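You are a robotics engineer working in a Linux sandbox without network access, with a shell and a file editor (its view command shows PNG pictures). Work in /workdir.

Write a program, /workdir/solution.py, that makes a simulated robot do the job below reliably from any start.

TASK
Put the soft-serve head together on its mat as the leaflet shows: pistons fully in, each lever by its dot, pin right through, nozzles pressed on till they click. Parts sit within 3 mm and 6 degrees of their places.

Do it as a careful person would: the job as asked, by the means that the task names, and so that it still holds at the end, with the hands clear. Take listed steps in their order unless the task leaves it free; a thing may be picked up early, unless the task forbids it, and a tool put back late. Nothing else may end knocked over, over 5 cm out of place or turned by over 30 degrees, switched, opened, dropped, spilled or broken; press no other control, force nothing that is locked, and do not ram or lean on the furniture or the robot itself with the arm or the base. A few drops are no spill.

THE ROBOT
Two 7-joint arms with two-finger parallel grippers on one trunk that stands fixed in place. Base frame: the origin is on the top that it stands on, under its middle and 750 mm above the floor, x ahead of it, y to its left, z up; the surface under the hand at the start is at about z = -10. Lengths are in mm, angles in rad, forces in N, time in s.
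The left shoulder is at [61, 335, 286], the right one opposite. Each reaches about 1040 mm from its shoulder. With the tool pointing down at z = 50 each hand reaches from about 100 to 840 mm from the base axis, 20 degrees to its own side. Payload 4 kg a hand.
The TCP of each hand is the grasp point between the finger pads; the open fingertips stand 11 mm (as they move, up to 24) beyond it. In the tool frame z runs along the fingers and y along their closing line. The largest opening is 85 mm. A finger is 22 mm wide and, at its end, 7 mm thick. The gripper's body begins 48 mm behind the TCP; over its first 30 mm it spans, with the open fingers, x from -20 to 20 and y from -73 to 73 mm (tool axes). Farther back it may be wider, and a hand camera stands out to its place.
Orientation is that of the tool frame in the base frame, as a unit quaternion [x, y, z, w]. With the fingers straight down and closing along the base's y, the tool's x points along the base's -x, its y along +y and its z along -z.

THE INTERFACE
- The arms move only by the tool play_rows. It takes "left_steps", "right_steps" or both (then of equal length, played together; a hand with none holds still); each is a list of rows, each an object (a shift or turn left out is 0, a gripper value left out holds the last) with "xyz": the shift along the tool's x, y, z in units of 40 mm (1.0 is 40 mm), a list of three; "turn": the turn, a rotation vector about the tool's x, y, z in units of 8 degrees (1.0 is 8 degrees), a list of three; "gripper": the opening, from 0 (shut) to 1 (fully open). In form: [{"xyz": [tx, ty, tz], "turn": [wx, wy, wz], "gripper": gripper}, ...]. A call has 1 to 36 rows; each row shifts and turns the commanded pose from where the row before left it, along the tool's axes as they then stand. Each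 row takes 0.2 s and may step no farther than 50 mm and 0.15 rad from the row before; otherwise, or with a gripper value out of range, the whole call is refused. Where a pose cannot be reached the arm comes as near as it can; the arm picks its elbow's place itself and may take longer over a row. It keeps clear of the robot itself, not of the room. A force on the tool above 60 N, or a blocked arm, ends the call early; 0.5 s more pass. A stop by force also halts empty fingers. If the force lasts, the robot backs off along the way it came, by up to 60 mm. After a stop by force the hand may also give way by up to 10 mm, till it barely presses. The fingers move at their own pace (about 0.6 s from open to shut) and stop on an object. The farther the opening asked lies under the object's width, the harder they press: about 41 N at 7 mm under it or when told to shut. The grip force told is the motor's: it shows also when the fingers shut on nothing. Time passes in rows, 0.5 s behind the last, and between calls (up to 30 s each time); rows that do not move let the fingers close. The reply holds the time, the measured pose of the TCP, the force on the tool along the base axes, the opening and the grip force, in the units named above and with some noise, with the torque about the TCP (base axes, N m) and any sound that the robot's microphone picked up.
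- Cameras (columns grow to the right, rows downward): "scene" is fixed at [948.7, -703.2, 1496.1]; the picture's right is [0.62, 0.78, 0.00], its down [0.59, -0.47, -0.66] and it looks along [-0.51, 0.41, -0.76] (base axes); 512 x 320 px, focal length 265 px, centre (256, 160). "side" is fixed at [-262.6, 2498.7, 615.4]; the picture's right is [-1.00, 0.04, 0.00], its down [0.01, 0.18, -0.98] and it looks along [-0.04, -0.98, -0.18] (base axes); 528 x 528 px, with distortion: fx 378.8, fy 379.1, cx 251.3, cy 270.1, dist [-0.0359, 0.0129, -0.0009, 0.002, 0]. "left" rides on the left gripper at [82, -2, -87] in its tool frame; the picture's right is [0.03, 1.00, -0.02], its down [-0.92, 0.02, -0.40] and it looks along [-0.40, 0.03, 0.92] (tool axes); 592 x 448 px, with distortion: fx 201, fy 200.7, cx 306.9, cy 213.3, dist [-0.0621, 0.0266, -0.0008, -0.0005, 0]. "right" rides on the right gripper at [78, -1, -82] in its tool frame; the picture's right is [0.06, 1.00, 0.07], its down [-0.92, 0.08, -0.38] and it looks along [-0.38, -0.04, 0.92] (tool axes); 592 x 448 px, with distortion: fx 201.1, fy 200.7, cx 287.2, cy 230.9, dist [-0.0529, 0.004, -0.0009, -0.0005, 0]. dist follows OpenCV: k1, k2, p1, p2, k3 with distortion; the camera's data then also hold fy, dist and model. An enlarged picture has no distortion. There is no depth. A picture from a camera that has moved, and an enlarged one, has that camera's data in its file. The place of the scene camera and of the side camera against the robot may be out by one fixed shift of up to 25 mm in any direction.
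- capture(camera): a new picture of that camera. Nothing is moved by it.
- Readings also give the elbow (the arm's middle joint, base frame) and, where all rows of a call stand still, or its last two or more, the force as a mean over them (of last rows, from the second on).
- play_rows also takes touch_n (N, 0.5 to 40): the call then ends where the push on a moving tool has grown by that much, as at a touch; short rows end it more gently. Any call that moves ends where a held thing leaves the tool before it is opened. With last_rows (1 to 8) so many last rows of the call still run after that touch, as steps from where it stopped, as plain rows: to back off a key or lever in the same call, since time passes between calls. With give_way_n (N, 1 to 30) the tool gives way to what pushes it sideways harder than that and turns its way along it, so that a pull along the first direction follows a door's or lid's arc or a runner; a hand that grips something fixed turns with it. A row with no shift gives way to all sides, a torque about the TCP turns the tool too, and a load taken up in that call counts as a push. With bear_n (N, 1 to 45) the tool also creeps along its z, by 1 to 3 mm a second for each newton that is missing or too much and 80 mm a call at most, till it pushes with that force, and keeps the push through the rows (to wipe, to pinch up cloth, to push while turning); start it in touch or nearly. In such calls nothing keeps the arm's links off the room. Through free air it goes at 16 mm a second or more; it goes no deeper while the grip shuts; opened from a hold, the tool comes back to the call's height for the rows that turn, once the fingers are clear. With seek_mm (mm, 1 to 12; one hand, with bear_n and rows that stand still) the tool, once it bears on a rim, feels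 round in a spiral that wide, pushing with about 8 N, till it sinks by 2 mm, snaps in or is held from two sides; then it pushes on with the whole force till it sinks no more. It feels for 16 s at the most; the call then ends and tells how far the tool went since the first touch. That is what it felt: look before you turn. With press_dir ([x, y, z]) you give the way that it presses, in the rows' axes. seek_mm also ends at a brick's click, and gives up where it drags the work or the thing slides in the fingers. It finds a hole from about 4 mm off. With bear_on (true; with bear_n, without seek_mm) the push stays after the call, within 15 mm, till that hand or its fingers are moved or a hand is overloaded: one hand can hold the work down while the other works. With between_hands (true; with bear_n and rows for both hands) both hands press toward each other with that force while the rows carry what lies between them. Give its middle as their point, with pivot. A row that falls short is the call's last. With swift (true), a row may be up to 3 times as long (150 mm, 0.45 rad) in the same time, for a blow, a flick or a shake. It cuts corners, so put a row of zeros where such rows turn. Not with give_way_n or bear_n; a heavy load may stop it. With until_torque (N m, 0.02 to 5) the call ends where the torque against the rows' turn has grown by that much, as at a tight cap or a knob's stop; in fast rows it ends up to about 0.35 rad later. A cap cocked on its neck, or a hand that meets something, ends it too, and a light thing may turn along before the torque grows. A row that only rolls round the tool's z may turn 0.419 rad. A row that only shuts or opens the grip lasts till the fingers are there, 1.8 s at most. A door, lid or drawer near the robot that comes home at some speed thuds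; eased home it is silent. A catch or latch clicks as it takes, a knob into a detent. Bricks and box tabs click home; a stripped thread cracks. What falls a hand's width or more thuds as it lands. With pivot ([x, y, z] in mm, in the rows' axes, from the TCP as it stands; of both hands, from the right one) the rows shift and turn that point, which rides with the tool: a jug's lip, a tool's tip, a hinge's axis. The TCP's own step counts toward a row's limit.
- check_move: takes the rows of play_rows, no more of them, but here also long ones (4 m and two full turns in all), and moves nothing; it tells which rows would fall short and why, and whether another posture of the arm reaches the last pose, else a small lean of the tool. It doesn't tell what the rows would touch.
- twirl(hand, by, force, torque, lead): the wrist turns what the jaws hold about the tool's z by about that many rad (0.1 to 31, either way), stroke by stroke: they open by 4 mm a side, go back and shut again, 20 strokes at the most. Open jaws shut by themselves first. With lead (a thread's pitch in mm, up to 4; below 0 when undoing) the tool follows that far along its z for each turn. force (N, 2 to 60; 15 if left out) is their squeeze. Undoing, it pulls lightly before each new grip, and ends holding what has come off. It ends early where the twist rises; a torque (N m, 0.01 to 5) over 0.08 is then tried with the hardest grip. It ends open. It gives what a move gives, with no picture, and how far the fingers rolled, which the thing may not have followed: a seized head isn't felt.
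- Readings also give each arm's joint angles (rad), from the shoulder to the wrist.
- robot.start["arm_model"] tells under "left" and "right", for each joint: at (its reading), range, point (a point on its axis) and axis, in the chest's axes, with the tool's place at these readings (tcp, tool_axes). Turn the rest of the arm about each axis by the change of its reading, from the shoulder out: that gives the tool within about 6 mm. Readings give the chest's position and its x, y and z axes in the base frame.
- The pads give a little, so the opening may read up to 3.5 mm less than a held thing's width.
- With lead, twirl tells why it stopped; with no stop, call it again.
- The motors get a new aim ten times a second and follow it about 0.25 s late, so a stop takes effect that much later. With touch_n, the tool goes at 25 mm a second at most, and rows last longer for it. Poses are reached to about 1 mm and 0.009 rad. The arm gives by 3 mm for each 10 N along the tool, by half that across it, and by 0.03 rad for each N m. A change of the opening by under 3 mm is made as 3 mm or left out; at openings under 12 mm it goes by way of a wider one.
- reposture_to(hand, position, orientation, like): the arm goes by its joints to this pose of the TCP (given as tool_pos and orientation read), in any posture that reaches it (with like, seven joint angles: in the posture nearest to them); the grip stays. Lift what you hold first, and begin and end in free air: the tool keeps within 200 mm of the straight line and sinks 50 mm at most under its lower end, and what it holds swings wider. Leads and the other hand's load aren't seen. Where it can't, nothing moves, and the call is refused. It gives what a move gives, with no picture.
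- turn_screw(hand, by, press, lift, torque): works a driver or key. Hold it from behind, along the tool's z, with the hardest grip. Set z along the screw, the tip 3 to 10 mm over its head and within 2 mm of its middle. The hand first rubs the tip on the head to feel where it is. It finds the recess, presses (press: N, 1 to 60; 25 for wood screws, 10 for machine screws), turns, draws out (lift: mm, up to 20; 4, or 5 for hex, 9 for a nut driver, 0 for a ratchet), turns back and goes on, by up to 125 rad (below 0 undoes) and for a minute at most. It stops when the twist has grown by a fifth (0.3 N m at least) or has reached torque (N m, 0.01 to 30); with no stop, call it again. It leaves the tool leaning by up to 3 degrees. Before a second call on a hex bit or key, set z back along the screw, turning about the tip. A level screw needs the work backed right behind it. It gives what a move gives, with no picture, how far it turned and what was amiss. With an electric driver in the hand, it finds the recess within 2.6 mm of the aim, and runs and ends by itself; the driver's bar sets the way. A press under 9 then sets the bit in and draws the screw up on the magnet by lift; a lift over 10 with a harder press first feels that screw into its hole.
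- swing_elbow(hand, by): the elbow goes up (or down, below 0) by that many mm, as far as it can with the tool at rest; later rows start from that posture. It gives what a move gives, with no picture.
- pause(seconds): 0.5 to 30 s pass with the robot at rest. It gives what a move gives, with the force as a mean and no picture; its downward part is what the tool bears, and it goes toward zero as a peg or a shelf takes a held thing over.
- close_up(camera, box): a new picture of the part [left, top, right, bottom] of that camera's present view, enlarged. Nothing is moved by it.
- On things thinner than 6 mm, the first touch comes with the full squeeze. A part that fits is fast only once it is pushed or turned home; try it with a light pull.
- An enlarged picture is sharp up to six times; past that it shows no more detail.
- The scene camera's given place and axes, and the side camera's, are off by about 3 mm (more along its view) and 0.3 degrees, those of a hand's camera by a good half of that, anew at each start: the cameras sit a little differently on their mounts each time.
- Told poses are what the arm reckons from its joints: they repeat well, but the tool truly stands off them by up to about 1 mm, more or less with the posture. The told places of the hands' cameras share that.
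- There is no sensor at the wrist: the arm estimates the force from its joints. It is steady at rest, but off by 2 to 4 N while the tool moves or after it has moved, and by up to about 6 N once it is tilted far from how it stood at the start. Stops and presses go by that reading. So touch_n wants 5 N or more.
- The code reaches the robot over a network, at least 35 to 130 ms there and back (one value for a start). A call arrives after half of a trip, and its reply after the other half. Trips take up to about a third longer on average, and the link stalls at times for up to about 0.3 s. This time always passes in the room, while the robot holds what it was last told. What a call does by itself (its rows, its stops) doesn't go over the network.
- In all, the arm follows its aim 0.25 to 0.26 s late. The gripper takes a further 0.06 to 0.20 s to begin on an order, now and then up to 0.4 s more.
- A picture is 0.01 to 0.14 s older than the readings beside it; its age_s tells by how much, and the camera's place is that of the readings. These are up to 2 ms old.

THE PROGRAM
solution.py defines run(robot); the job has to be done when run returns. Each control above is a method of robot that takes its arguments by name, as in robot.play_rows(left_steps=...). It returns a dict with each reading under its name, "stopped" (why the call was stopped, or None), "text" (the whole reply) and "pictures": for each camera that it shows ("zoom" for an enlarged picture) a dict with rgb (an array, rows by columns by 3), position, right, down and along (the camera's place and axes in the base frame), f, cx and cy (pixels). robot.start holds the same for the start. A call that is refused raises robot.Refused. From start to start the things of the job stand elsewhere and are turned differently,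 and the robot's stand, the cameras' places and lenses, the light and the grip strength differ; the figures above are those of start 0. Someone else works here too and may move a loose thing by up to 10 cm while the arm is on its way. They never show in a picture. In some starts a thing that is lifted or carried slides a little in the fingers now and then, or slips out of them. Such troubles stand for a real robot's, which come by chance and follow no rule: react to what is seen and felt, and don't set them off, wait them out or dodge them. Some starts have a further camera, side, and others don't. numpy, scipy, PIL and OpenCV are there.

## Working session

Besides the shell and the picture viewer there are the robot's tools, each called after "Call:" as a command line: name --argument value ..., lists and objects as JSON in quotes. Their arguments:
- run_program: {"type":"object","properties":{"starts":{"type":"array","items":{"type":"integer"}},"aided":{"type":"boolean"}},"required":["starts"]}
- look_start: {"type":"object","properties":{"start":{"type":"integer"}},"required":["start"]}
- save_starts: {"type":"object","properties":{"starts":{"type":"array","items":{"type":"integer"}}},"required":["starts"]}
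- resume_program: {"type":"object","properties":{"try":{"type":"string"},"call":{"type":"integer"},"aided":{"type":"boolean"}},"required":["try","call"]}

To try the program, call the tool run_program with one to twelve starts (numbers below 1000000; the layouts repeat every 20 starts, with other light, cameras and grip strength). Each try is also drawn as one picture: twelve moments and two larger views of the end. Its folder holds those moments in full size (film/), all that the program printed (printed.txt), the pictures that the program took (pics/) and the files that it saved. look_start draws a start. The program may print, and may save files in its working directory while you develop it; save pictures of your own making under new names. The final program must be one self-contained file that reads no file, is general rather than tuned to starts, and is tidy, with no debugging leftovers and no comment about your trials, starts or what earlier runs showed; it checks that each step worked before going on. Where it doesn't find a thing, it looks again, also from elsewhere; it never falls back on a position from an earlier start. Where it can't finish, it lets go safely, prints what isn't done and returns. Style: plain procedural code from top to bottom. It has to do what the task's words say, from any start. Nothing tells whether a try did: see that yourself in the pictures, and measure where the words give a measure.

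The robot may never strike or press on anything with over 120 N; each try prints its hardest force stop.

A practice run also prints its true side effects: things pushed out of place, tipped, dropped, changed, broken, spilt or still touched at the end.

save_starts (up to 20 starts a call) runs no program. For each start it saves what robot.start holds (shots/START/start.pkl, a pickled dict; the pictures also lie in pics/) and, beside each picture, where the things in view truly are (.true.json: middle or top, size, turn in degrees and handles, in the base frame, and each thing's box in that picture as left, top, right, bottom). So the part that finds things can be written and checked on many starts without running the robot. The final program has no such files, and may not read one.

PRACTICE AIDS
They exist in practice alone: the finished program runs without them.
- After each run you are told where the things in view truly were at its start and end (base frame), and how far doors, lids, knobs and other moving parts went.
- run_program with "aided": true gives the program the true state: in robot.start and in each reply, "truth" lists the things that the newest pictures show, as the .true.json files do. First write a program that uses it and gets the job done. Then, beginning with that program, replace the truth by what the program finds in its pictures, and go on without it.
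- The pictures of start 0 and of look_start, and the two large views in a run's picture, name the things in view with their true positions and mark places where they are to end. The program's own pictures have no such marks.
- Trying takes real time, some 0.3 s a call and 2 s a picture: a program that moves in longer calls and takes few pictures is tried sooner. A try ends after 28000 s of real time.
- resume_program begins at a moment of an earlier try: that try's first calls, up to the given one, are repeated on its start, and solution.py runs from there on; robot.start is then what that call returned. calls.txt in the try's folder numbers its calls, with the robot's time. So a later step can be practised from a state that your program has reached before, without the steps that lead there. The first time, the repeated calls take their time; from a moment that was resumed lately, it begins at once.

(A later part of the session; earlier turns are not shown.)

```bash
cd /workdir && cat src/60_planning.py src/70_handling.py
```

```text
# ---------------------------------------------------------------- choosing grips
# Where a part may be gripped: height on its axis, its width there, and angles of the tool
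# (0 comes along the axis from the outer end, 90 from the side).

GRIP_PLACES = {
    "piston": [(90, 22, (45, 60, 75, 90)), (98, 22, (75, 90)), (36, 22, (60, 90, 120)), (12, 22, (135, 180))],
    "nozzle": [(15, 30, (30, 45, 60, 75, 90)), (9, 30, (105, 120, 135, 180))],
    "stopper": [(31, 16, (0, 15)), (28, 16, (30, 45, 60, 90)), (8, 9.5, (90, 135, 180))],
    "lever": [(66, 17, (0, 15, 30, 45, 60, 90)), (53, 17, (60, 90, 120)), (40, 17, (60, 75, 90, 105, 120))],
    "pin": [(z, 16 if z > 154 else 5.6, (60, 75, 90, 105, 120)) for z in (162, 112, 85, 62)],
}
# Pairs of flat faces: their middle, the line along which the fingers close, the width and a cost.
FLATS = {
    "lever": [((0, 7, 13), Y, 37.7, 0.3), ((0, 3, 11), X, 11.6, 0.3), ((0, 22, -7), Y, 8, 2),
              ((0, 22, -4), X, 11.6, 1), ((0, 20, 2.5), Z, 37, 3), ((0, -16, 11), Z, 22, 2),
              ((0, 0, 37.5), Z, 75, 2.5)],
    "nozzle": [((0, 0, 11.5), Z, 23, 1)],
    "stopper": [((0, 0, 17.5), Z, 35, 1)],
}
# Ever bolder ways to go for a part: extra opening, room kept from loose parts and from the boards, and a cost.
CAUTIONS = [(16, 4, 0.7, 0), (9, 1.5, 0.7, 0.4), (9, 1.5, -0.7, 3), (6, -3, -1.5, 14)]
# Spots on the pads: how far off their middle line, how far from the fingertip, and a cost.
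PAD_SPOTS = [(0, 9, 0.0), (0, 6, 0.2), (0, 3, 1.3), (0, 1, 3.5), (7, 4.5, 1.0), (-7, 4.5, 1.0)]
ROLLS = np.array([frame(axes=turn(angle * DEG * Z)) for angle in range(0, 360, 15)])
STROKE = {"piston": 66, "nozzle": 12, "stopper": 19.3, "lever": 20, "pin": 154}
MAY_LET_GO = {"piston": (0,), "nozzle": (0,), "stopper": (0, 3, 9), "lever": (0,), "pin": (0, 60, 88, 110)}
TWISTS = {"piston": 2, "stopper": 4, "pin": 1}
SEATING_HAND = {"piston": "left", "nozzle": "right"}
STANDOFF, HOVER = 4, 50


def tool_on_axis(height, angle, flip, across, depth, width):
    """The tool's pose, in a part's frame, with a spot of its pads on the part's axis."""
    toward = -np.cos(angle * DEG) * Z - np.sin(angle * DEG) * X
    axes = np.stack([np.cross(flip * Y, toward), flip * Y, toward], 1)
    return frame(height * Z, axes) @ frame((-across, 0, depth - fingertip(width)))


def grips_of(part):
    """The ways to grip a part. Each has a tool pose, in the part's frame, for every side to come from."""
    grips = []
    for height, width, angles in GRIP_PLACES[part.kind]:
        for angle, flip, (across, depth, cost) in itertools.product(angles, (1, -1), PAD_SPOTS):
            tool = tool_on_axis(height * part.scale, angle, flip, across, depth, width * part.scale)
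            unseen_tip = tool[2, 0] > 0 and part.kind in ("piston", "pin")
            at_the_edge = across != 0 and not 40 < angle % 90 < 65
            overhang = {"piston": 0.25 * (height > 94), "pin": (2 + 8 * cost) * (height > 154)}.get(part.kind, 0)
            if part.kind == "lever" or not at_the_edge:
                grips.append(Record(tools=ROLLS @ tool, width=width * part.scale,
                                    cost=cost + unseen_tip + at_the_edge + overhang))
    for centre, line, width, extra in FLATS.get(part.kind, ()):
        rolls = np.array([frame(part.scale * np.array(centre), turn(a * DEG * line)) for a in range(0, 360, 15)])
        closing = frame(axes=np.stack([np.roll(line, -1), line, np.roll(line, 1)], 1))
        for flip, (across, depth, cost) in itertools.product((1, -1), PAD_SPOTS):
            tool = closing @ tool_on_axis(0, 0, flip, across, depth, width * part.scale)
            grips.append(Record(tools=rolls @ tool, width=width * part.scale, cost=cost + extra))
    return grips


def awkwardness(hand, tools, most_lean=62):
    """A cost for each tool pose: how much it leans and strains the arm; inf is out of reach."""
    lean = np.arccos(np.clip(-tools[..., 2, 2], -1, 1))
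    costs, fair = np.full(lean.shape, np.inf), lean < most_lean * DEG
    if fair.any():
        costs[fair] = postures(hand, tools[fair])[1] + 1.5 * lean[fair] ** 2
    return costs


def seat_pose(cell, part):
    return cell.block.pose @ part.seat


def placing_costs(cell, hand, part, tools):
    """Costs of seating the part with these tool poses on it, for each roll that it may end in."""
    seats = seat_pose(cell, part) @ (ROLLS[:1] if part.kind == "lever" else ROLLS)
    start = advanced(seats, STROKE[part.kind] * part.scale + STANDOFF) @ tools[..., None, :, :]
    ends = (frame(HOVER * Z) @ start, seats @ tools[..., None, :, :])
    barred = 0 if SEATING_HAND.get(part.kind, hand) == hand else np.inf
    return np.maximum(*(awkwardness(hand, end) for end in ends)) + barred


def best_placing(cell, hand, part, tool, width, room=1.5):
    """The roll with which to seat a part so held and those to which it can be twisted from there,
    and how far short of home to let it go."""
    costs = placing_costs(cell, hand, part, tool)
    points = surroundings(cell, [part], near=seat_pose(cell, part))

    def fits(i, short):
        seat = seat_pose(cell, part) @ ROLLS[i]
        rooms = (clearance(cell, gripper_shape(round(width + spare)), advanced(seat, out) @ tool, points, 2)
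                 for out in np.linspace(short, STROKE[part.kind], 3) * part.scale for spare in (0, 12))
        return np.isfinite(costs[i]) and all(r > room for r in rooms) and arm_fits(cell, hand, seat @ tool)

    for short, i in itertools.product(MAY_LET_GO[part.kind], np.argsort(costs)):
        if fits(i, short):
            steps = np.arange(TWISTS.get(part.kind, 0)) + 1
            runs = [list(itertools.takewhile(lambda j: fits(j, short), (i + way * steps) % len(costs))) for way in (1, -1)]
            first, second = sorted(runs, key=lambda run: (-len(run), costs[run].sum()))
            return Record(rolls=collections.deque(ROLLS[[i] + (first + second)[:len(steps)]]), short=short * part.scale)
    return None


def can_grip(cell, part, tool, width, opening, from_parts, from_boards):
    """Whether the fingers can close on the lying part without meeting its support or neighbours."""
    pose, floor = part.pose @ tool, np.clip(lowest(part.form, part.pose), cell.table, cell.table + BOARD + 1)
    opened, closed = gripper_shape(round(width + opening)), gripper_shape(round(width))
    if min(lowest(closed, pose), lowest(opened, pose)) < floor + from_boards:
        return False
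    if distance_to(opened, tool, part.form.skin).min() < 1.5 or distance_to(closed, tool, part.form.skin).min() < -1.5:
        return False
    for thing in known(cell, [part]):
        wanted = {"leaflet": 7 + from_parts, "block": 2}.get(thing.kind, from_parts if thing.colour else from_boards)
        if any(clearance(cell, form, pose, skin_of(thing), 15, floor=False) < wanted for form in (opened, closed)):
            return False
    return True


def best_handover(cell, giver, part, tool, width, room=3.5):
    """Where a part so held can be offered, and how the other hand then takes it to seat it."""
    taker, grips = OTHER[giver], grips_of(part)
    takes = np.array([grip.tools for grip in grips])
    costs = placing_costs(cell, taker, part, takes if part.kind == "lever" else takes[:, :1]).min(-1)
    costs = costs + np.array([grip.cost for grip in grips])[:, None] + 2 * (takes[..., :3, 2] @ tool[:3, 2]) ** 2
    giver_skin = apply(tool, gripper_shape(round(width + 14)).skin)
    giver_skin = np.vstack([giver_skin, apply(tool, gripper_shape(round(width)).skin)])
    tried = 0
    for i, j in zip(*np.unravel_index(np.argsort(costs, axis=None), costs.shape)):
        if np.isinf(costs[i, j]) or tried > 5:
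            break
        forms = [gripper_shape(round(grips[i].width + spare)) for spare in (0, 18)]
        if all(distance_to(form, takes[i, j], giver_skin).min() > room for form in forms):
            if best_placing(cell, taker, part, takes[i, j], grips[i].width):
                tried += 1
                offer = best_offer(cell, part, {giver: tool, taker: takes[i, j]})
                if offer is not None:
                    return Record(offer=offer, tool=takes[i, j], width=grips[i].width)
    return None


def all_tool_turns(leans):
    return np.array([frame(axes=tool_axes(heading(side * DEG), lean * DEG, heading(toward * DEG)))
                     for lean in leans for toward in range(0, 360, 30 if lean else 360)
                     for side in range(0, 360, 20)])


def best_offer(cell, part, tools):
    """A pose of the part in the air at which both hands can hold it as given."""
    points = surroundings(cell, [part])
    places = [(x, cell.block.pose[1, 3] / 2 + y, z) for x in (470, 560) for y in (-110, 0, 110) for z in (130, 190)]
    turns = all_tool_turns((15, 30, 45, 60, 75)) @ frame(axes=tools["left"][:3, :3].T)
    poses = np.vstack([frame(place) @ turns @ frame(-middle(part.form, np.eye(4))) for place in places])
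    costs = poses[:, 2, 3] / 200
    for hand in HANDS:
        fair = np.isfinite(costs)
        costs[fair] += awkwardness(hand, advanced(poses[fair] @ tools[hand], -HOVER / 2), 80)
    for pose in poses[np.argsort(costs)[:min(60, np.isfinite(costs).sum())]]:
        held = {hand: pose @ tools[hand] for hand in HANDS}
        ways = {hand: postures(hand, [held[hand], advanced(held[hand], -HOVER)]) for hand in HANDS}
        spine = arm_spine("right", held["right"], forward("right", ways["right"][0][0])[1])
        rooms = [clearance(cell, part.form, pose, points, 25)]
        for hand, (joints, strain) in ways.items():
            rooms += [clearance(cell, gripper_shape(40), held[hand], points, 25), 30 - strain.max(),
                      arm_clearance(cell, hand, held[hand], joints[0], spine if hand == "left" else None)]
        if min(rooms) >= 25:
            return pose
    return None


def best_pick(cell, part):
    """The hand and grip to pick the part with: one that can seat it, else one that can hand it
    over, else any by which it can be laid down afresh."""
    grips = grips_of(part)
    tools = np.array([grip.tools for grip in grips])
    tools_to_seat = tools if part.kind == "lever" else tools[:, :1]
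    costs, hovers = [], advanced(part.pose @ tools, -HOVER)
    repeats = sum(norm(hovers[..., :3, 3] - place) < 25 for place in part.tried)
    for hand in HANDS:
        pick = np.maximum(awkwardness(hand, part.pose @ tools), awkwardness(hand, hovers))
        pick += np.array([grip.cost for grip in grips])[:, None] + 3 * repeats * (repeats - 1)
        seat = placing_costs(cell, hand, part, tools_to_seat).min(-1)
        costs.append([[pick + rest + extra for *_, extra in CAUTIONS] for rest in (seat, 3.5, 12)])
    costs, verdicts = np.array(costs), {}
    order = np.argsort(costs, axis=None)[:np.isfinite(costs).sum()]
    for h, way, caution, i, j in zip(*np.unravel_index(order, costs.shape)):
        hand, tool, width = HANDS[h], tools[i, j], grips[i].width
        key = (h, way, i, j if part.kind == "lever" and way == 0 else 0)
        if (verdicts.get(key, True) and can_grip(cell, part, tool, width, *CAUTIONS[caution][:3])
                and arm_fits(cell, hand, part.pose @ tool)):
            verdicts[key] = way == 2 or (best_placing, best_handover)[way](cell, hand, part, tool, width)
            if verdicts[key]:
                return Record(hand=hand, tool=tool, width=width, opening=width + CAUTIONS[caution][0])
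    return None


def off_face(tool, outward):
    """Where a hand waits before its fingertips touch a face."""
    return advanced(shifted(tool, 6 * outward), -HOVER)


def wrist_lever(hand, joints, way):
    """The longest lever by which a push at the fingertips loads one of the wrist's joints, which are the weakest."""
    tool, elbow, wrist = forward(hand, joints)
    torque, forearm = np.cross(tool[:3, 3] - wrist, way), unit(wrist - elbow)
    return max(abs(torque @ forearm), abs(torque @ unit(np.cross(forearm, tool[:3, 2]))))


def best_push(cell, hand, face, stroke=0, but=(), other_tools=(), other_gap=0):
    """The pose at which shut fingertips touch a face, to back it or to push it a stroke along its -z.

    The other hand is to be at its given poses meanwhile.
    """
    touches, outward = [tool_on_axis(0, 0, 1, 0, 0, 0)], face[:3, 2]
    for angle, flip in itertools.product((25, 40, 55, 70, 82, 90, 105, 120), (1, -1)):
        overhang = 7 * np.tan(max(angle - 90, 0) * DEG)
        touches.append(tool_on_axis(overhang, angle, flip, -11 * flip, 5 * (angle >= 90), 0))
    tools = (face @ ROLLS[:, None] @ np.array(touches)).reshape(-1, 4, 4)
    way = [frame((2 - share * stroke) * outward) for share in (0, 0.5, 1)]
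    costs = np.max([awkwardness(hand, poses) for poses in (advanced(tools, -HOVER), tools, way[-1] @ tools)], 0)
    joints = postures(hand, tools)[0]
    costs += np.maximum([wrist_lever(hand, q, outward) - 150 for q in joints], 0) / 50
    costs += 5 * np.maximum(tools[:, :3, 2] @ outward + 0.1, 0) + 0.3 * tools[:, :3, 0] @ outward
    costs += 0.1 * joint_travel(cell, hand, joints)
    points = surroundings(cell, but, near=face)
    others = np.reshape([apply(pose, gripper_shape(round(other_gap)).skin) for pose in other_tools], (-1, 3))
    for tool in tools[np.argsort(costs)[:np.isfinite(costs).sum()]]:
        poses = [off_face(tool, outward)] + [move @ tool for move in way]
        if (all(clearance(cell, gripper_shape(0), pose, points, 6) > room for pose, room in zip(poses, (5, 1, 1, 1)))
                and all(clearance(cell, gripper_shape(0), pose, others, 16, floor=False) >= 16 for pose in poses)
                and all(arm_fits(cell, hand, pose, other) for pose in poses for other in [None, *other_tools])):
            return tool
    return None


def best_rake(cell, part):
    """The hand, the pose of its shut fingertips on top of a lying part, and the shift that draws it into the open."""
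    skin, points = apply(part.pose, part.form.skin), surroundings(cell, [part], near=part.pose)
    top = skin[skin[:, 2] > skin[:, 2].max() - 1.5].mean(0)
    beside = points[points[:, 2] > skin[:, 2].min() + 3]
    ways = sorted(spokes(24), key=lambda way: -sum(
        clearance(cell, part.form, shifted(part.pose, far * way), beside, 30, floor=False) for far in (5, 10, 15)))
    for way in ways[:6]:
        tools = np.array([frame(top - 5 * way + fingertip(0) * Z, tool_axes(side * way)) for side in (1, -1)])
        costs = np.array([awkwardness(hand, tools) for hand in HANDS])
        for h, i in zip(*np.unravel_index(np.argsort(costs, axis=None), costs.shape)):
            poses = [advanced(tools[i], -HOVER), tools[i], shifted(tools[i], 28 * way)]
            if all(clearance(cell, gripper_shape(0), pose, points, 2) > 1 and arm_fits(cell, HANDS[h], pose) for pose in poses):
                return HANDS[h], tools[i], 28 * way
    return None


def best_rest(cell, hand, part, view):
    """A tool pose that lays the held part low on a spot where the view shows bare table."""
    form, points = gripper_shape(round(finger_gap(cell, hand)) + 12), surroundings(cell, [part], hand)
    turns = all_tool_turns((0, 15, 30, 45, 60))
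    centres = np.array([middle(part.form, t @ part.in_hand) for t in turns])
    depths = np.array([min(lowest(form, t) - 1, lowest(part.form, t @ part.in_hand)) for t in turns])
    spots = level_grid((560, 0), 520, 20, cell.table)[:, 15:-15].reshape(-1, 3)
    pixels = project(view, spots[:, None] + level_grid((0, 0), 48, 8, 0).reshape(-1, 3))
    bare = (likeness(view, sample(view.rgb, pixels), "grey") * sample(view.free, pixels) > 0.25).all(1)
    spots = [spot for spot in spots[bare] if norm(points[:, :2] - spot[:2]).min() > 70]
    for spot in sorted(spots, key=lambda spot: norm(spot - part.pose[:3, 3]))[:48:3]:
        tools = turns.copy()
        tools[:, :3, 3] = spot - np.c_[centres[:, :2], depths]
        costs = awkwardness(hand, tools) + 0.6 * (centres[:, 2] - depths)
        for tool in tools[np.argsort(costs)[:min(20, np.isfinite(costs).sum())]]:
            bodies = ((form, tool), (part.form, tool @ part.in_hand))
            if all(clearance(cell, *body, points, 15, floor=False) >= 15 for body in bodies) and arm_fits(cell, hand, tool):
                return tool
    return None


# ---------------------------------------------------------------- keeping track

def name_of(thing):
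    return f"{thing.colour} lever" if thing.kind == "lever" else thing.kind


def skin_of(thing):
    return apply(thing.pose, thing.form.skin)


def lose(thing, why):
    """Forgets a thing's pose. Gives the setback to raise."""
    thing.last_seen = middle(thing.form, thing.pose)
    thing.pose, thing.in_block, thing.home = None, None, False
    return Setback(f"the {name_of(thing)} {why}")


def follow(cell, thing, views, guesses, hold, least=SURE):
    """Updates a thing's pose if the views show it near one of the guesses. Tells how well they do, else 0."""
    riders = parts_in_block(cell) if thing is cell.block else []
    form = join([thing.form] + [shape(hulls=placed(part.form, part.in_block).hulls) for part in riders])
    screens = screens_near(cell, middle(form, guesses[0]), [thing] + riders)
    pose = best_fit(views, form, guesses, 3.5, 6, screens, hold)
    score = edge_score(views, form, pose, 0.7, screens)
    if score < least:
        return 0.0
    thing.pose = pose
    return score


def nudges(pose, size):
    return [shifted(pose, shift) for shift in level_grid((0, 0), size, 3, 0).reshape(-1, 3)]


def moved(form, before, after):
    """How far the farthest point of a shape has moved."""
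    return norm(apply(after, form.skin) - apply(before, form.skin)).max()


def parts_in_block(cell):
    return [part for part in cell.parts if part.in_block is not None]


def check_block(cell, views):
    """Updates the pose of the block and the parts in it from the first view that can show it, and
    corrects the other views' camera places so that they see it there too."""
    block, screens = cell.block, screens_near(cell, cell.block.pose[:3, 3], [cell.block])
    usable = [view for view in views
              if (m := match_edges(view, block.form, block.pose, 1, screens)) and m.weights.sum() > 25]
    if usable:
        pose = shifted(block.pose, (cell.table + MAT - block.pose[2, 3]) * Z)
        farther = [nudge @ frame(axes=turn(angle * DEG * Z)) for nudge in nudges(pose, 24)[::2] for angle in (-6, 0, 6)]
        tries = (([pose], 0.55), (nudges(pose, 3), 0.5), (farther, 0.4))
        if not any(follow(cell, block, usable[:1], guesses, STANDING, least) for guesses, least in tries):
            raise lose(block, "is no longer where it stood")
    for part in parts_in_block(cell):
        part.pose = block.pose @ part.in_block
    for view in usable[1:]:
        seen = fit_pose([view], block.form, block.pose, (3.5, 2.5, 1.5, 1, 0.7), screens, LEVEL)
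        view.pose = block.pose @ inverse(seen) @ view.pose
    return views


def look_at_head(cell, hands, points=()):
    """Views of the block and further points, with the block's pose brought up to date."""
    scene = np.vstack([skin_of(cell.block), np.reshape(points, (-1, 3))])
    return check_block(cell, [look_at(cell, hand, scene, 22) for hand in hands])


def find_again(cell, thing):
    """Looks for a thing round where it was last seen, then all over the table."""
    part_hands(cell)
    search(cell, [thing], thing.last_seen)
    places = [np.array([x, y, 0]) for x in (420, 720) for y in (-480, -160, 160, 480)]
    for place in sorted(places, key=lambda place: norm(place - thing.last_seen)):
        if thing.pose is None:
            search(cell, [thing], place, VIEWPOINTS[:2])
    if thing.pose is None:
        raise Setback(f"the {name_of(thing)} is not to be seen")


# ---------------------------------------------------------------- handling parts

def stand_aside(cell, hand):
    axes = tool_axes(heading(45 * DEG * SIDE[hand]), 20 * DEG, SIDE[hand] * Y)
    return any(travel(cell, hand, frame((520, y * SIDE[hand], z), axes)) for y, z in ((520, 220), (420, 340)))


def part_hands(cell):
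    """Takes both hands aside; one that the other was in the way of goes last."""
    for hand in [hand for hand in HANDS if not stand_aside(cell, hand)]:
        stand_aside(cell, hand)


def make_way(cell, hand, tools):
    """Takes the other hand away if it would be near this one at any of these poses."""
    other_form, other_pose = gripper(cell, OTHER[hand])
    points = apply(other_pose, other_form.skin)
    rooms = [min(clearance(cell, gripper_shape(50), tool, points, 20, floor=False),
                 arm_clearance(cell, hand, tool, joints, spine_now(cell, OTHER[hand]), leaflet=False))
             for tool, joints in zip(tools, postures(hand, tools)[0])]
    if min(rooms) < 20:
        stand_aside(cell, OTHER[hand])


def reach(cell, hand, goal):
    """Travels to a pose; if need be the other hand goes aside, and then this one goes a longer way round."""
    for aside in (None, OTHER[hand], hand):
        if (aside is None or stand_aside(cell, aside)) and travel(cell, hand, goal):
            return
    raise Setback(f"the {hand} hand finds no free way")


def join_other(cell, hand, goal):
    """Travels to a pose near the other hand, which stays where it is."""
    if not (travel(cell, hand, goal) or stand_aside(cell, hand) and travel(cell, hand, goal)):
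        raise Setback(f"the {hand} hand finds no free way to the other")


def close_on(cell, hand, part, tool, width):
    """Goes in from the hover to the grip and shuts the fingers. Tells if they hold the part.

    Fingers that were held up on the way shut only once several other tries have failed.
    """
    goal = part.pose @ tool
    glide(cell, hand, advanced(goal, -16))
    glide(cell, hand, goal, 25, touch_n=10)
    if norm((tool_pose(cell, hand) - goal)[:3, 3]) > 3.5 and part.attempts < 5:
        return False
    set_gap(cell, hand, 0)
    return abs(finger_gap(cell, hand) - width + 0.7) < 2.5


def grab(cell, hand, part):
    cell.held = {hand: part, OTHER[hand]: None}
    part.in_hand, part.width = inverse(tool_pose(cell, hand)) @ part.pose, finger_gap(cell, hand)
    part.in_block, part.home = None, False


def let_go(cell, hand, opening):
    """Opens the fingers and draws them back."""
    cell.held[hand] = None
    set_gap(cell, hand, opening)
    glide(cell, hand, advanced(cell.aim[hand], -HOVER))


def pick_up(cell, part):
    """Takes the part from where it lies. Tells which hand has it."""
    plan = best_pick(cell, part)
    if plan is None:
        make_room(cell, part)
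        raise lose(part, "lies where the fingers can't get at it")
    hand, planned = plan.hand, part.pose
    hover = advanced(planned @ plan.tool, -HOVER)
    make_way(cell, hand, [hover, planned @ plan.tool])
    roomy = clearance(cell, gripper_shape(50), hover, surroundings(cell), 8) >= 8
    set_gap(cell, hand, max(plan.opening, 50 * roomy))
    part.tried.append(hover[:3, 3])
    reach(cell, hand, hover)
    least = CLEAR if part.attempts < 2 and part.kind != "pin" else SURE
    if not follow(cell, part, [look_at(cell, hand, skin_of(part), 12)], nudges(part.pose, 3), CLOSE, least):
        raise lose(part, "is no longer where it lay")
    if moved(part.form, planned, part.pose) > 8:
        raise Setback(f"the {name_of(part)} has shifted")
    set_gap(cell, hand, plan.opening)
    if not close_on(cell, hand, part, plan.tool, plan.width):
        let_go(cell, hand, plan.opening)
        raise lose(part, "didn't come between the fingers")
    grab(cell, hand, part)
    glide(cell, hand, shifted(cell.aim[hand], HOVER * Z), 70)
    return hand


def check_grip(cell, hand, part, views):
    """Measures how the part sits in the fingers: it may have slid or swung, and a lever may face the other way.

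    Such a pose is taken only if it explains more edges, not if it merely hides some.
    """
    tool, (least, enough) = tool_pose(cell, hand), (FAINT, CLEAR) if part.kind == "pin" else (SURE, SHARP)
    score = follow(cell, part, views, [part.pose], CLOSE, least)
    if score < enough:
        kept, pads, farthest = part.pose, apply(tool, (fingertip(part.width) - 6) * Z), 5 if score > SURE else 12
        slips = [turned(shifted(kept, tool[:3, :3] @ (x, 0, z) * farthest), angle * DEG * tool[:3, 1], pads)
                 for x in np.linspace(-1, 1, 7) for z in np.linspace(-0.5, 1, 7) for angle in range(-40, 41, 5)]
        slips = [slip @ frame(axes=roll) for roll in rolls_of(part, 180) for slip in slips]
        if not (follow(cell, part, views, slips, CLOSE, max(score + 0.08, SURE)) or score):
            raise Setback(f"the {name_of(part)} doesn't sit in the fingers as thought")
        screens = screens_near(cell, pads, [part])
        old, new = (count_edges(views, part.form, pose, screens=screens)[0] for pose in (kept, part.pose))
        if score and new < 1.22 * old:
            part.pose = kept
    part.in_hand = inverse(tool) @ part.pose


def hand_over(cell, giver, part):
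    """Passes the part to the other hand, in a grip by which that can seat it."""
    plans = (best_handover(cell, giver, part, inverse(part.in_hand), part.width, room) for room in (3, 1))
    taker, plan = OTHER[giver], next(filter(None, plans), None)
    if plan is None:
        lay_down(cell, giver, part)
        raise Setback(f"the {name_of(part)} has to be taken in another grip")
    offer = plan.offer @ inverse(part.in_hand)
    make_way(cell, giver, [offer, advanced(offer, 60)])
    reach(cell, giver, offer)
    set_gap(cell, taker, plan.width + 18)
    join_other(cell, taker, advanced(part.pose @ plan.tool, -HOVER))
    check_grip(cell, giver, part, [look_at(cell, taker, skin_of(part))])
    if moved(part.form, plan.offer, part.pose) > 6:
        raise Setback(f"the {name_of(part)} has slid in the fingers")
    cell.held[giver] = None
    if not close_on(cell, taker, part, plan.tool, plan.width):
        cell.held[giver] = part
        let_go(cell, taker, plan.width + 18)
        raise Setback(f"the {taker} hand didn't get hold of the {name_of(part)}")
    opening = part.width + 14
    grab(cell, taker, part)
    let_go(cell, giver, opening)
    return taker


def lay_down(cell, hand, part):
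    """Lays the held part on the table, to be found and taken afresh."""
    for y in (330, 150, 500):
        if watch(cell, hand, np.array([520, y * SIDE[hand], cell.table]), slope_up(90 * SIDE[hand], 80), 330):
            rest = best_rest(cell, hand, part, look_round(cell, hand))
            if rest is not None:
                make_way(cell, hand, [rest, advanced(rest, -HOVER), shifted(rest, HOVER * Z)])
                reach(cell, hand, shifted(rest, 35 * Z))
                glide(cell, hand, rest, 20, touch_n=6)
                let_go(cell, hand, part.width + 12)
                lose(part, "was laid down")
                return
    raise Setback(f"there is no free spot for the {name_of(part)}")


def rake_out(cell, hand, tool, shift):
    """Sets shut fingertips lightly on a part and draws it along."""
    make_way(cell, hand, [advanced(tool, -HOVER), tool, shifted(tool, shift)])
    set_gap(cell, hand, 0)
    reach(cell, hand, advanced(tool, -HOVER))
    glide(cell, hand, advanced(tool, -8))
    glide(cell, hand, advanced(tool, 2), 12, touch_n=7)
    glide(cell, hand, shifted(cell.aim[hand], shift), 14, touch_n=15)
    glide(cell, hand, advanced(cell.aim[hand], -HOVER), 40)


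def make_room(cell, part):
    """Frees a part that can't be gripped: lays a loose neighbour aside, or else draws it into the open."""
    def gap(other):
        return distance_to(other.form, other.pose, skin_of(part)).min()

    for other in sorted((t for t in known(cell, [part]) if t.colour and t.in_block is None), key=gap):
        if gap(other) < 40 and best_pick(cell, other):
            lay_down(cell, pick_up(cell, other), other)
            return
    if rake := best_rake(cell, part):
        rake_out(cell, *rake)


def holder_of(cell, part):
    return next((hand for hand in HANDS if cell.held[hand] is part), None)


def fetch(cell, part):
    """Gets the part into a hand that can seat it. Gives that hand and how it will."""
    hand = holder_of(cell, part) or pick_up(cell, part)
    for _ in range(3):
        check_grip(cell, hand, part, [look_at(cell, hand, skin_of(part))])
        if placing := best_placing(cell, hand, part, inverse(part.in_hand), part.width, room=0):
            return hand, placing
        hand = hand_over(cell, hand, part)
    raise Setback(f"the {name_of(part)} can't be seated as it is held")
```

```bash
cd /workdir && cat src/80_job.py src/85_survey.py
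```

```text
# ---------------------------------------------------------------- seating parts

PUSH_IN_GRIP = {"piston": 12, "nozzle": 40, "stopper": 8, "lever": 4, "pin": 0}
PUSH_HOME = {"piston": 22, "nozzle": 46, "stopper": 22, "lever": 10, "pin": 15}
LIGHT_PUSH, STEADY_PUSH, HARDEST_PUSH = 12, 24, 50


def stroke_of(part):
    return STROKE[part.kind] * part.scale


def outer_end(part, pose):
    return apply(pose, part.form.skin[:, 2].max() * Z)


def misfit(cell, part):
    """How far the part stands out of its seat, how far aside of it, and by how many degrees askew."""
    offset = inverse(seat_pose(cell, part)) @ part.pose
    askew = norm(turn_between(np.eye(4), offset)) if part.kind == "lever" else np.arccos(min(offset[2, 2], 1))
    return offset[2, 3], norm(offset[:2, 3]), askew / DEG


def has_entered(cell, part):
    out, aside, askew = misfit(cell, part)
    return out < stroke_of(part) - 2.5 and aside < 4 and askew < 12


def check_seat(cell, part, views):
    """Measures how the part sits in the block, and whether it is home. Tells if it is seen to be in at all."""
    seat, snug = seat_pose(cell, part), CLOSE if part.kind in ("nozzle", "lever") else GUIDED
    if part.kind == "nozzle" and part.clicked:
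        part.pose = seat
    else:
        proud = [advanced(seat, out) for out in np.arange(1.5, stroke_of(part), 1.5)]
        proud = [pose for pose in proud if any(len(visible(view, outer_end(part, pose)[None], [])) for view in views)]
        score = follow(cell, part, views, [seat], snug)
        for guesses, hold in ((proud[:8], snug), (proud[8:], CLOSE)):
            if guesses:
                score = follow(cell, part, views, guesses, hold, max(score + 0.03, CLEAR if part.home else SURE)) or score
        if not (score and has_entered(cell, part)):
            return False
    out, aside, askew = misfit(cell, part)
    part.in_block = inverse(cell.block.pose) @ part.pose
    part.home = out < 1.6 and aside < 2.4 and askew < 4.5 and (part.clicked or part.kind != "nozzle")
    return True


def look_over(cell, parts):
    """Checks the block and the seats of these parts with both cameras, from further sides if one doesn't show.

    A piston that was home may be hidden by its lever; any other part that doesn't show counts as lost.
    """
    for azimuth, elevation in ((75, 55), (110, 45), (45, 70)):
        for hand in HANDS:
            side = cell.block.pose[:3, :3] @ slope_up(azimuth * SIDE[hand], elevation)
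            watch(cell, hand, middle(cell.block.form, cell.block.pose), side, 250)
        ends = [outer_end(part, advanced(seat_pose(cell, part), 0 if part.home else stroke_of(part))) for part in parts]
        views = look_at_head(cell, HANDS, ends)
        parts = [part for part in parts if not check_seat(cell, part, views)]
        if not parts:
            return
    for part in parts:
        if part.pose is not None and not (part.kind == "piston" and part.home):
            print(lose(part, "is not in its seat"))


def far_side(cell, part):
    """The face of the head that lies in line with the push that seats the part."""
    seat = shifted(seat_pose(cell, part), -18 * Z if part.kind == "pin" else 0)
    line = apply(seat, np.arange(-200, 0, 0.25)[:, None] * Z)
    inside = np.any([distance_to(t.form, t.pose, line) < 0 for t in [cell.block] + parts_in_block(cell)], 0)
    return frame(line[inside.argmax()], axes_along(-seat[:3, 2], Z))


def brace(cell, hand, part, other_tools, other_gap):
    """Sets shut fingertips behind the head, so that it can't slide while the other hand pushes the part in."""
    face = far_side(cell, part)
    tool = best_push(cell, hand, face, 0, [part], other_tools, other_gap)
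    if tool is None:
        raise Setback(f"the {hand} hand can't get behind the block")
    on_block = inverse(cell.block.pose) @ tool
    set_gap(cell, hand, 0)
    join_other(cell, hand, off_face(tool, face[:3, 2]))
    look_at_head(cell, [hand])
    glide(cell, hand, shifted(cell.block.pose @ on_block, 5 * face[:3, 2]), 70)
    glide(cell, hand, shifted(cell.block.pose @ on_block, 0.3 * face[:3, 2]), 15)


def draw_off(cell, hand, outward):
    """Takes shut fingertips off a face and lifts them."""
    glide(cell, hand, shifted(cell.aim[hand], 6 * outward), 40)
    glide(cell, hand, advanced(cell.aim[hand], -HOVER))


def stiffness(way):
    """About how many N the arm takes to give by a mm against this direction."""
    return 1.3 + 2 * way[2] ** 2


def harder(cell, hand, way, force, start, unloaded):
    """The aim at which a hand pushes its way harder by that force, and stays in line for all that the arm bends.

    Start and unloaded are its aim and its pose before the push.
    """
    tool = tool_pose(cell, hand)
    shift = (tool - unloaded)[:3, 3]
    give = (cell.aim[hand] - start)[:3, 3] - shift
    onward = way + (give - give @ way * way) / max(give @ way, 8)
    goal = shifted(cell.aim[hand], force / stiffness(way) * onward - 0.8 * (shift - shift @ way * way))
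    return turned(goal, 0.8 * turn_between(tool, unloaded), goal[:3, 3])


def press(cell, ways, force, farthest, rest):
    """The first hand pushes its way till something clicks or the force is reached, while a second
    one pushes back so that the work stays in place. Then they ease off. Tells if it clicked.

    Rest is the force that the first hand reads in free air. The hardest push ends in one shove,
    since an arm that is strained so far for longer counts as blocked.
    """
    starts, clicks, (pusher, *backers) = dict(cell.aim), cell.clicks, ways
    unloaded = {hand: tool_pose(cell, hand) for hand in ways}
    rests = {hand: rest if hand == pusher else force_on(cell, hand) for hand in ways}

    def gone(hand):
        return (tool_pose(cell, hand) - starts[hand])[:3, 3] @ ways[hand]

    def push(hand):
        return (rests[hand] - force_on(cell, hand)) @ ways[hand]

    for _ in range(40):
        if push(pusher) > force or sum(map(gone, ways)) > farthest or cell.clicks > clicks:
            break
        shove = force == HARDEST_PUSH and push(pusher) > STEADY_PUSH
        wanted = force + 2 if shove else min(force + 2, push(pusher) + 7)
        back_in_place = np.clip(sum(map(gone, backers)), -4, 4) * ways[pusher]
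        goals = {hand: harder(cell, hand, way, wanted - push(hand) + back_in_place @ way, starts[hand], unloaded[hand])
                 for hand, way in ways.items()}
        if not glide_together(cell, goals, 160):
            break
    glide_together(cell, {hand: shifted(starts[hand], gone(hand) * way) for hand, way in ways.items()}, 50)
    return cell.clicks > clicks


def tool_for(cell, part, placing, out):
    """The tool's pose at which the held part stands so far out of its seat."""
    return advanced(seat_pose(cell, part) @ placing.rolls[0], out) @ inverse(part.in_hand)


def sight_part(cell, hands, part):
    """Measures the block, and the part that the first of the hands holds near its seat."""
    scene = np.vstack([skin_of(part), apply(seat_pose(cell, part), part.form.skin)])
    views, before = check_block(cell, [look_at(cell, hand, scene, 30) for hand in hands]), part.pose
    check_grip(cell, hands[0], part, views)
    if norm(turn_between(before, part.pose)) > 25 * DEG and moved(part.form, before, part.pose) > 15:
        raise Setback(f"the {name_of(part)} lies turned in the fingers")


def aim(cell, hands, part, placing):
    """Lines the held part up before its seat, by where the cameras see it against the block."""
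    for _ in range(4):
        sight_part(cell, hands, part)
        before = part.pose
        glide(cell, hands[0], tool_for(cell, part, placing, stroke_of(part) + STANDOFF), 40)
        if moved(part.form, before, part.pose) < 2.5:
            return


def slide(cell, hand, part, placing, out):
    """Slides the held part along its seat till it stands so far out, twisting it where it binds. Tells if it got there."""
    for twists in range(len(placing.rolls)):
        if twists:
            placing.rolls.rotate(-1)
            look_at_head(cell, [hand])
            glide(cell, hand, tool_for(cell, part, placing, misfit(cell, part)[0] - 0.5), 10)
        glide(cell, hand, tool_for(cell, part, placing, out), 14, touch_n=8.5)
        if misfit(cell, part)[0] < out + 4.5 / stiffness(part.pose[:3, 2]):
            return True
    return False


def dab_in(cell, hand, lever):
    """Dabs the held lever on the lugs, a little aside and turned each time, till it sinks between them."""
    start, seat = cell.aim[hand], seat_pose(cell, lever)
    for aside, roll in sorted(itertools.product(range(-3, 4), repeat=2), key=norm)[1:29]:
        tool = shifted(turned(start, 1.4 * roll * DEG * Z, seat[:3, 3]), 0.45 * aside * seat[:3, 0])
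        glide(cell, hand, shifted(tool, 3 * Z), 40)
        glide(cell, hand, shifted(tool, -4.5 * Z), 20)
        if has_entered(cell, lever):
            glide(cell, hand, shifted(cell.aim[hand], -misfit(cell, lever)[0] * Z), 14, touch_n=8.5)
            return


def enter(cell, hands, part, placing):
    """Brings the tip of the held part into its seat; where it meets the rim, aims afresh."""
    hand, out = hands[0], max(stroke_of(part) - 22, placing.short)
    for _ in range(3):
        aim(cell, hands, part, placing)
        slide(cell, hand, part, placing, out)
        if part.kind == "lever" and not has_entered(cell, part):
            dab_in(cell, hand, part)
        if not has_entered(cell, part):
            glide(cell, hand, tool_for(cell, part, placing, stroke_of(part) + STANDOFF), 30)
        elif out > placing.short:
            sight_part(cell, hands, part)
        if has_entered(cell, part):
            return
    raise Setback(f"the {name_of(part)} doesn't go in")


def feed(cell, hand, part, placing):
    """Slides a long part that has entered its seat on, in stages."""
    while (out := misfit(cell, part)[0]) > placing.short + 4:
        if not slide(cell, hand, part, placing, max(out - 45, placing.short)):
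            return
        look_at_head(cell, [hand])


def back_out(cell, hand, shift):
    """Draws a held part out of its seat again, and lets it go if it is fast there."""
    part = cell.held[hand]
    if part and not glide(cell, hand, shifted(cell.aim[hand], shift), 25, touch_n=9):
        let_go(cell, hand, part.width + 12)
        lose(part, "sticks")


def insert(cell, hand, part, placing):
    """Puts the held part into its seat, as far as the grip allows, and lets it go."""
    other, hands, outward = OTHER[hand], [hand], seat_pose(cell, part)[:3, 2]
    hover = shifted(tool_for(cell, part, placing, stroke_of(part) + 10), 25 * Z)
    end = tool_for(cell, part, placing, placing.short)
    tools, ways = [hover, end, advanced(end, -HOVER)], {hand: -outward}
    make_way(cell, hand, tools)
    reach(cell, hand, hover)
    sight_part(cell, hands, part)
    if part.kind in SEATING_HAND:
        brace(cell, other, part, tools, part.width + 12)
        ways[other] = outward
    elif watch(cell, other, apply(seat_pose(cell, part), stroke_of(part) * Z),
               SIDE[other] * cell.block.pose[:3, 1] + 0.5 * (Z + outward), 230):
        hands.append(other)
    rest = force_on(cell, hand)
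    try:
        enter(cell, hands, part, placing)
        if part.kind in ("piston", "pin"):
            feed(cell, hand, part, placing)
    except Setback:
        back_out(cell, hand, (hover - cell.aim[hand])[:3, 3] @ outward * outward)
        raise
    if not placing.short:
        on_pads = middle(part.form, part.in_hand)[2] < fingertip(part.width)
        force = min(PUSH_IN_GRIP[part.kind], HARDEST_PUSH if on_pads else LIGHT_PUSH)
        part.clicked = press(cell, ways, force, misfit(cell, part)[0] + 4, rest)
    part.in_block = inverse(cell.block.pose) @ part.pose
    let_go(cell, hand, part.width + 12)
    if other in ways:
        draw_off(cell, other, -outward)
    if not check_seat(cell, part, look_at_head(cell, hands, skin_of(part))):
        look_over(cell, [part])


def press_home(cell, part):
    """Presses a part that has entered its seat all the way in, with shut fingertips."""
    outward, out = seat_pose(cell, part)[:3, 2], max(misfit(cell, part)[0], 0)
    face = frame(outer_end(part, part.pose), seat_pose(cell, part)[:3, :3])
    hands = sorted(HANDS, key=lambda hand: -SIDE[hand] * (face[1, 3] + 1000 * outward[1]))
    pushes = ((hand, best_push(cell, hand, face, out, [part])) for hand in hands)
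    hand, tool = next((push for push in pushes if push[1] is not None), (None, None))
    if hand is None:
        raise Setback(f"the fingers can't get at the {name_of(part)} to press it")
    hover, on_block = off_face(tool, outward), inverse(cell.block.pose) @ tool
    tools, sideways = [hover, tool, shifted(tool, -out * outward)], abs(outward[2]) < 0.5
    make_way(cell, hand, tools)
    set_gap(cell, hand, 0)
    reach(cell, hand, hover)
    if sideways:
        brace(cell, OTHER[hand], part, tools, 0)
    look_at_head(cell, [hand])
    glide(cell, hand, shifted(cell.block.pose @ on_block, 5 * outward), 70)
    rest, end = force_on(cell, hand), shifted(cell.block.pose @ on_block, -out * outward)
    glide(cell, hand, end, 16, touch_n=9)
    ways = {hand: -outward, OTHER[hand]: outward} if sideways else {hand: -outward}
    part.presses += 1
    force = min(part.presses * PUSH_HOME[part.kind], HARDEST_PUSH)
    part.clicked = press(cell, ways, force, (cell.aim[hand] - end)[:3, 3] @ outward + 9, rest)
    draw_off(cell, hand, outward)
    if sideways:
        draw_off(cell, OTHER[hand], -outward)
    look_over(cell, [part])


def fit_part(cell, part):
    """Takes the part, from wherever it now is, home into its seat."""
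    if cell.block.pose is None:
        find_again(cell, cell.block)
        look_over(cell, parts_in_block(cell))
    if part.pose is None and distance_to(cell.block.form, cell.block.pose, [part.last_seen])[0] < 100:
        look_over(cell, parts_in_block(cell) + [part])
    if part.pose is None:
        find_again(cell, part)
    if part.in_block is None:
        hand, placing = fetch(cell, part)
        insert(cell, hand, part, placing)
    if part.in_block is not None and not part.home:
        press_home(cell, part)


def withdraw(cell):
    """Lifts any hand that is close to something."""
    for hand in HANDS:
        points = surroundings(cell, [cell.held[hand]])
        if cell.block.pose is None or spare_room(cell, hand, tool_pose(cell, hand), joint_angles(cell, hand), points) < 10:
            glide(cell, hand, shifted(cell.aim[hand], HOVER * Z), 60)


# ---------------------------------------------------------------- the job

def new_cell(robot):
    """All that is known of the robot and the things before it."""
    block, leaflet = new_thing("block"), new_thing("leaflet")
    cell = Record(robot=robot, reading=robot.start, table=-7.0, block=block, leaflet=leaflet,
                  things=[block, leaflet], parts=[], held=dict.fromkeys(HANDS), clicks=0,
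                  mount={hand: np.zeros(6) for hand in HANDS},
                  camera={hand: camera_in_tool(robot.start, hand) for hand in HANDS})
    cell.aim = {hand: tool_pose(cell, hand) for hand in HANDS}
    return cell


def rise_to_overview(cell):
    for hand in HANDS:
        tool = tool_pose(cell, hand)
        glide(cell, hand, shifted(tool, max(0, 335 - tool[2, 3]) * Z), 200)
        glide(cell, hand, frame((490, 330 * SIDE[hand], 350), tool[:3, :3]), 200)
    for hand in HANDS:
        axes = tool_axes(heading(70 * DEG * SIDE[hand]), 32 * DEG, heading(100 * DEG * SIDE[hand]))
        swing_to(cell, hand, postures(hand, [frame((560, 250 * SIDE[hand], 330), axes)])[0][0])


def read_dots(cell, views):
    """The colours of the dots on the block, along its x."""
    block = cell.block
    dots = apply(block.pose, block.scale * np.array([(x, -12, 48.2) for x in STATIONS]))
    seen = np.array([tint_of(sample(view.rgb, project(view, dots[None])))[0] for view in views
                     if len(visible(view, dots, [(block.form, block.pose)])) == 3]).reshape(-1, 3, 3)
    return min(itertools.permutations(COLOURS),
               key=lambda order: ((seen - [TINTS[colour][0] for colour in order]) ** 2).sum())


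def list_parts(scale, colours):
    """The parts in the leaflet's order, each with its seat."""
    def part(kind, colour, origin, axis):
        return new_thing(kind, colour, scale, frame(scale * np.array(origin), axes_along(axis, X)))

    levers = [part("lever", colour, (x, 24, 48), Z) for x, colour in zip(STATIONS, colours)]
    return ([part("piston", "white", (x, -30, 24), Y) for x in STATIONS]
            + [part("nozzle", "black", (x, -36, 24), -Y) for x in STATIONS]
            + [part("stopper", "blue", (x, -15, 28.7), Z) for x in (-26, 26)]
            + sorted(levers, key=lambda lever: COLOURS.index(lever.colour))
            + [part("pin", "steel", (-79, 28, 58.6), X)])


def survey_block(cell):
    """Finds the block and the leaflet, and from the block the job's size and the table's height."""
    block, pad_views = cell.block, []
    rise_to_overview(cell)
    for hand in HANDS:
        pad_views.append(look_at(cell, hand, apply(tool_pose(cell, hand), PADS.skin), 6))
        pad_views[-1].screens = []
    calibrate(cell, pad_views, [])
    wides = [look_round(cell, hand) for hand in HANDS]
    if not find_level(cell, block, wides, block.last_seen, 300):
        find_again(cell, block)
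    if not find_level(cell, cell.leaflet, wides, block.pose[:3, 3] - 180 * X, 260):
        search(cell, [cell.leaflet], block.pose[:3, 3] - 180 * X, [(20, 60, 480), (60, 55, 480)])
    views = [look_at(cell, hand, skin_of(block), 30) for hand in HANDS]
    for azimuth, elevation, distance, camera_side in ((115, 56, 250, 70), (60, 64, 220, -15)):
        for hand in HANDS:
            if watch(cell, hand, middle(block.form, block.pose), slope_up(azimuth * SIDE[hand], elevation),
                     distance, 2 * heading(camera_side * DEG * SIDE[hand])):
                views.append(look_at(cell, hand, skin_of(block), 25))
    size_block(cell, views)
    calibrate(cell, pad_views, views)
    if edge_score(views, block.form, block.pose) < 0.5:
        raise lose(block, "can't be made out")
    cell.table = block.pose[2, 3] - MAT
    cell.parts = list_parts(block.scale, read_dots(cell, views))
    cell.things += cell.parts


def survey_parts(cell):
    """Finds the two drying boards and the parts on and about them."""
    for name, side, kinds in (("piston board", 1, ("piston", "pin")),
                              ("lever board", -1, ("nozzle", "stopper", "lever"))):
        board, place = new_thing(name, scale=cell.block.scale), apply(cell.block.pose, (30, 290 * side, 0))
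        parts = [part for part in cell.parts if part.kind in kinds]
        for part in parts:
            part.last_seen = place
        cell.things.append(board)
        search(cell, [board] + parts, place)


def attempt(cell, step, *arguments):
    """Takes a step; after a setback the hands are lifted clear. Tells if it went through."""
    try:
        step(cell, *arguments)
        return True
    except Setback as setback:
        print(setback)
        attempt(cell, withdraw)
        return False


def assemble(cell):
    """Fits the parts in their order, and looks the head over before the levers, before the pin and at the end."""
    while (part := next((part for part in cell.parts if not part.home), None)) and part.attempts < 12:
        part.attempts += 1
        if holder_of(cell, part) and part.attempts % 2:
            attempt(cell, lay_down, holder_of(cell, part), part)
        attempt(cell, fit_part, part)
        if part.home and any(part is cell.parts[i] for i in (7, 10, 11)):
            attempt(cell, look_over, parts_in_block(cell))


def run(robot):
    cell = new_cell(robot)
    if not any(attempt(cell, survey_block) for _ in range(3)):
        print("Not done: the whole job, for want of the block.")
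        return
    survey_parts(cell)
    assemble(cell)
    for hand in HANDS * 3:
        if cell.held[hand]:
            attempt(cell, lay_down, hand, cell.held[hand])
    attempt(cell, part_hands)
    undone = [name_of(part) for part in cell.parts if not part.home]
    print("Not done: " + ", ".join(undone) if undone else "The head is put together.")
```

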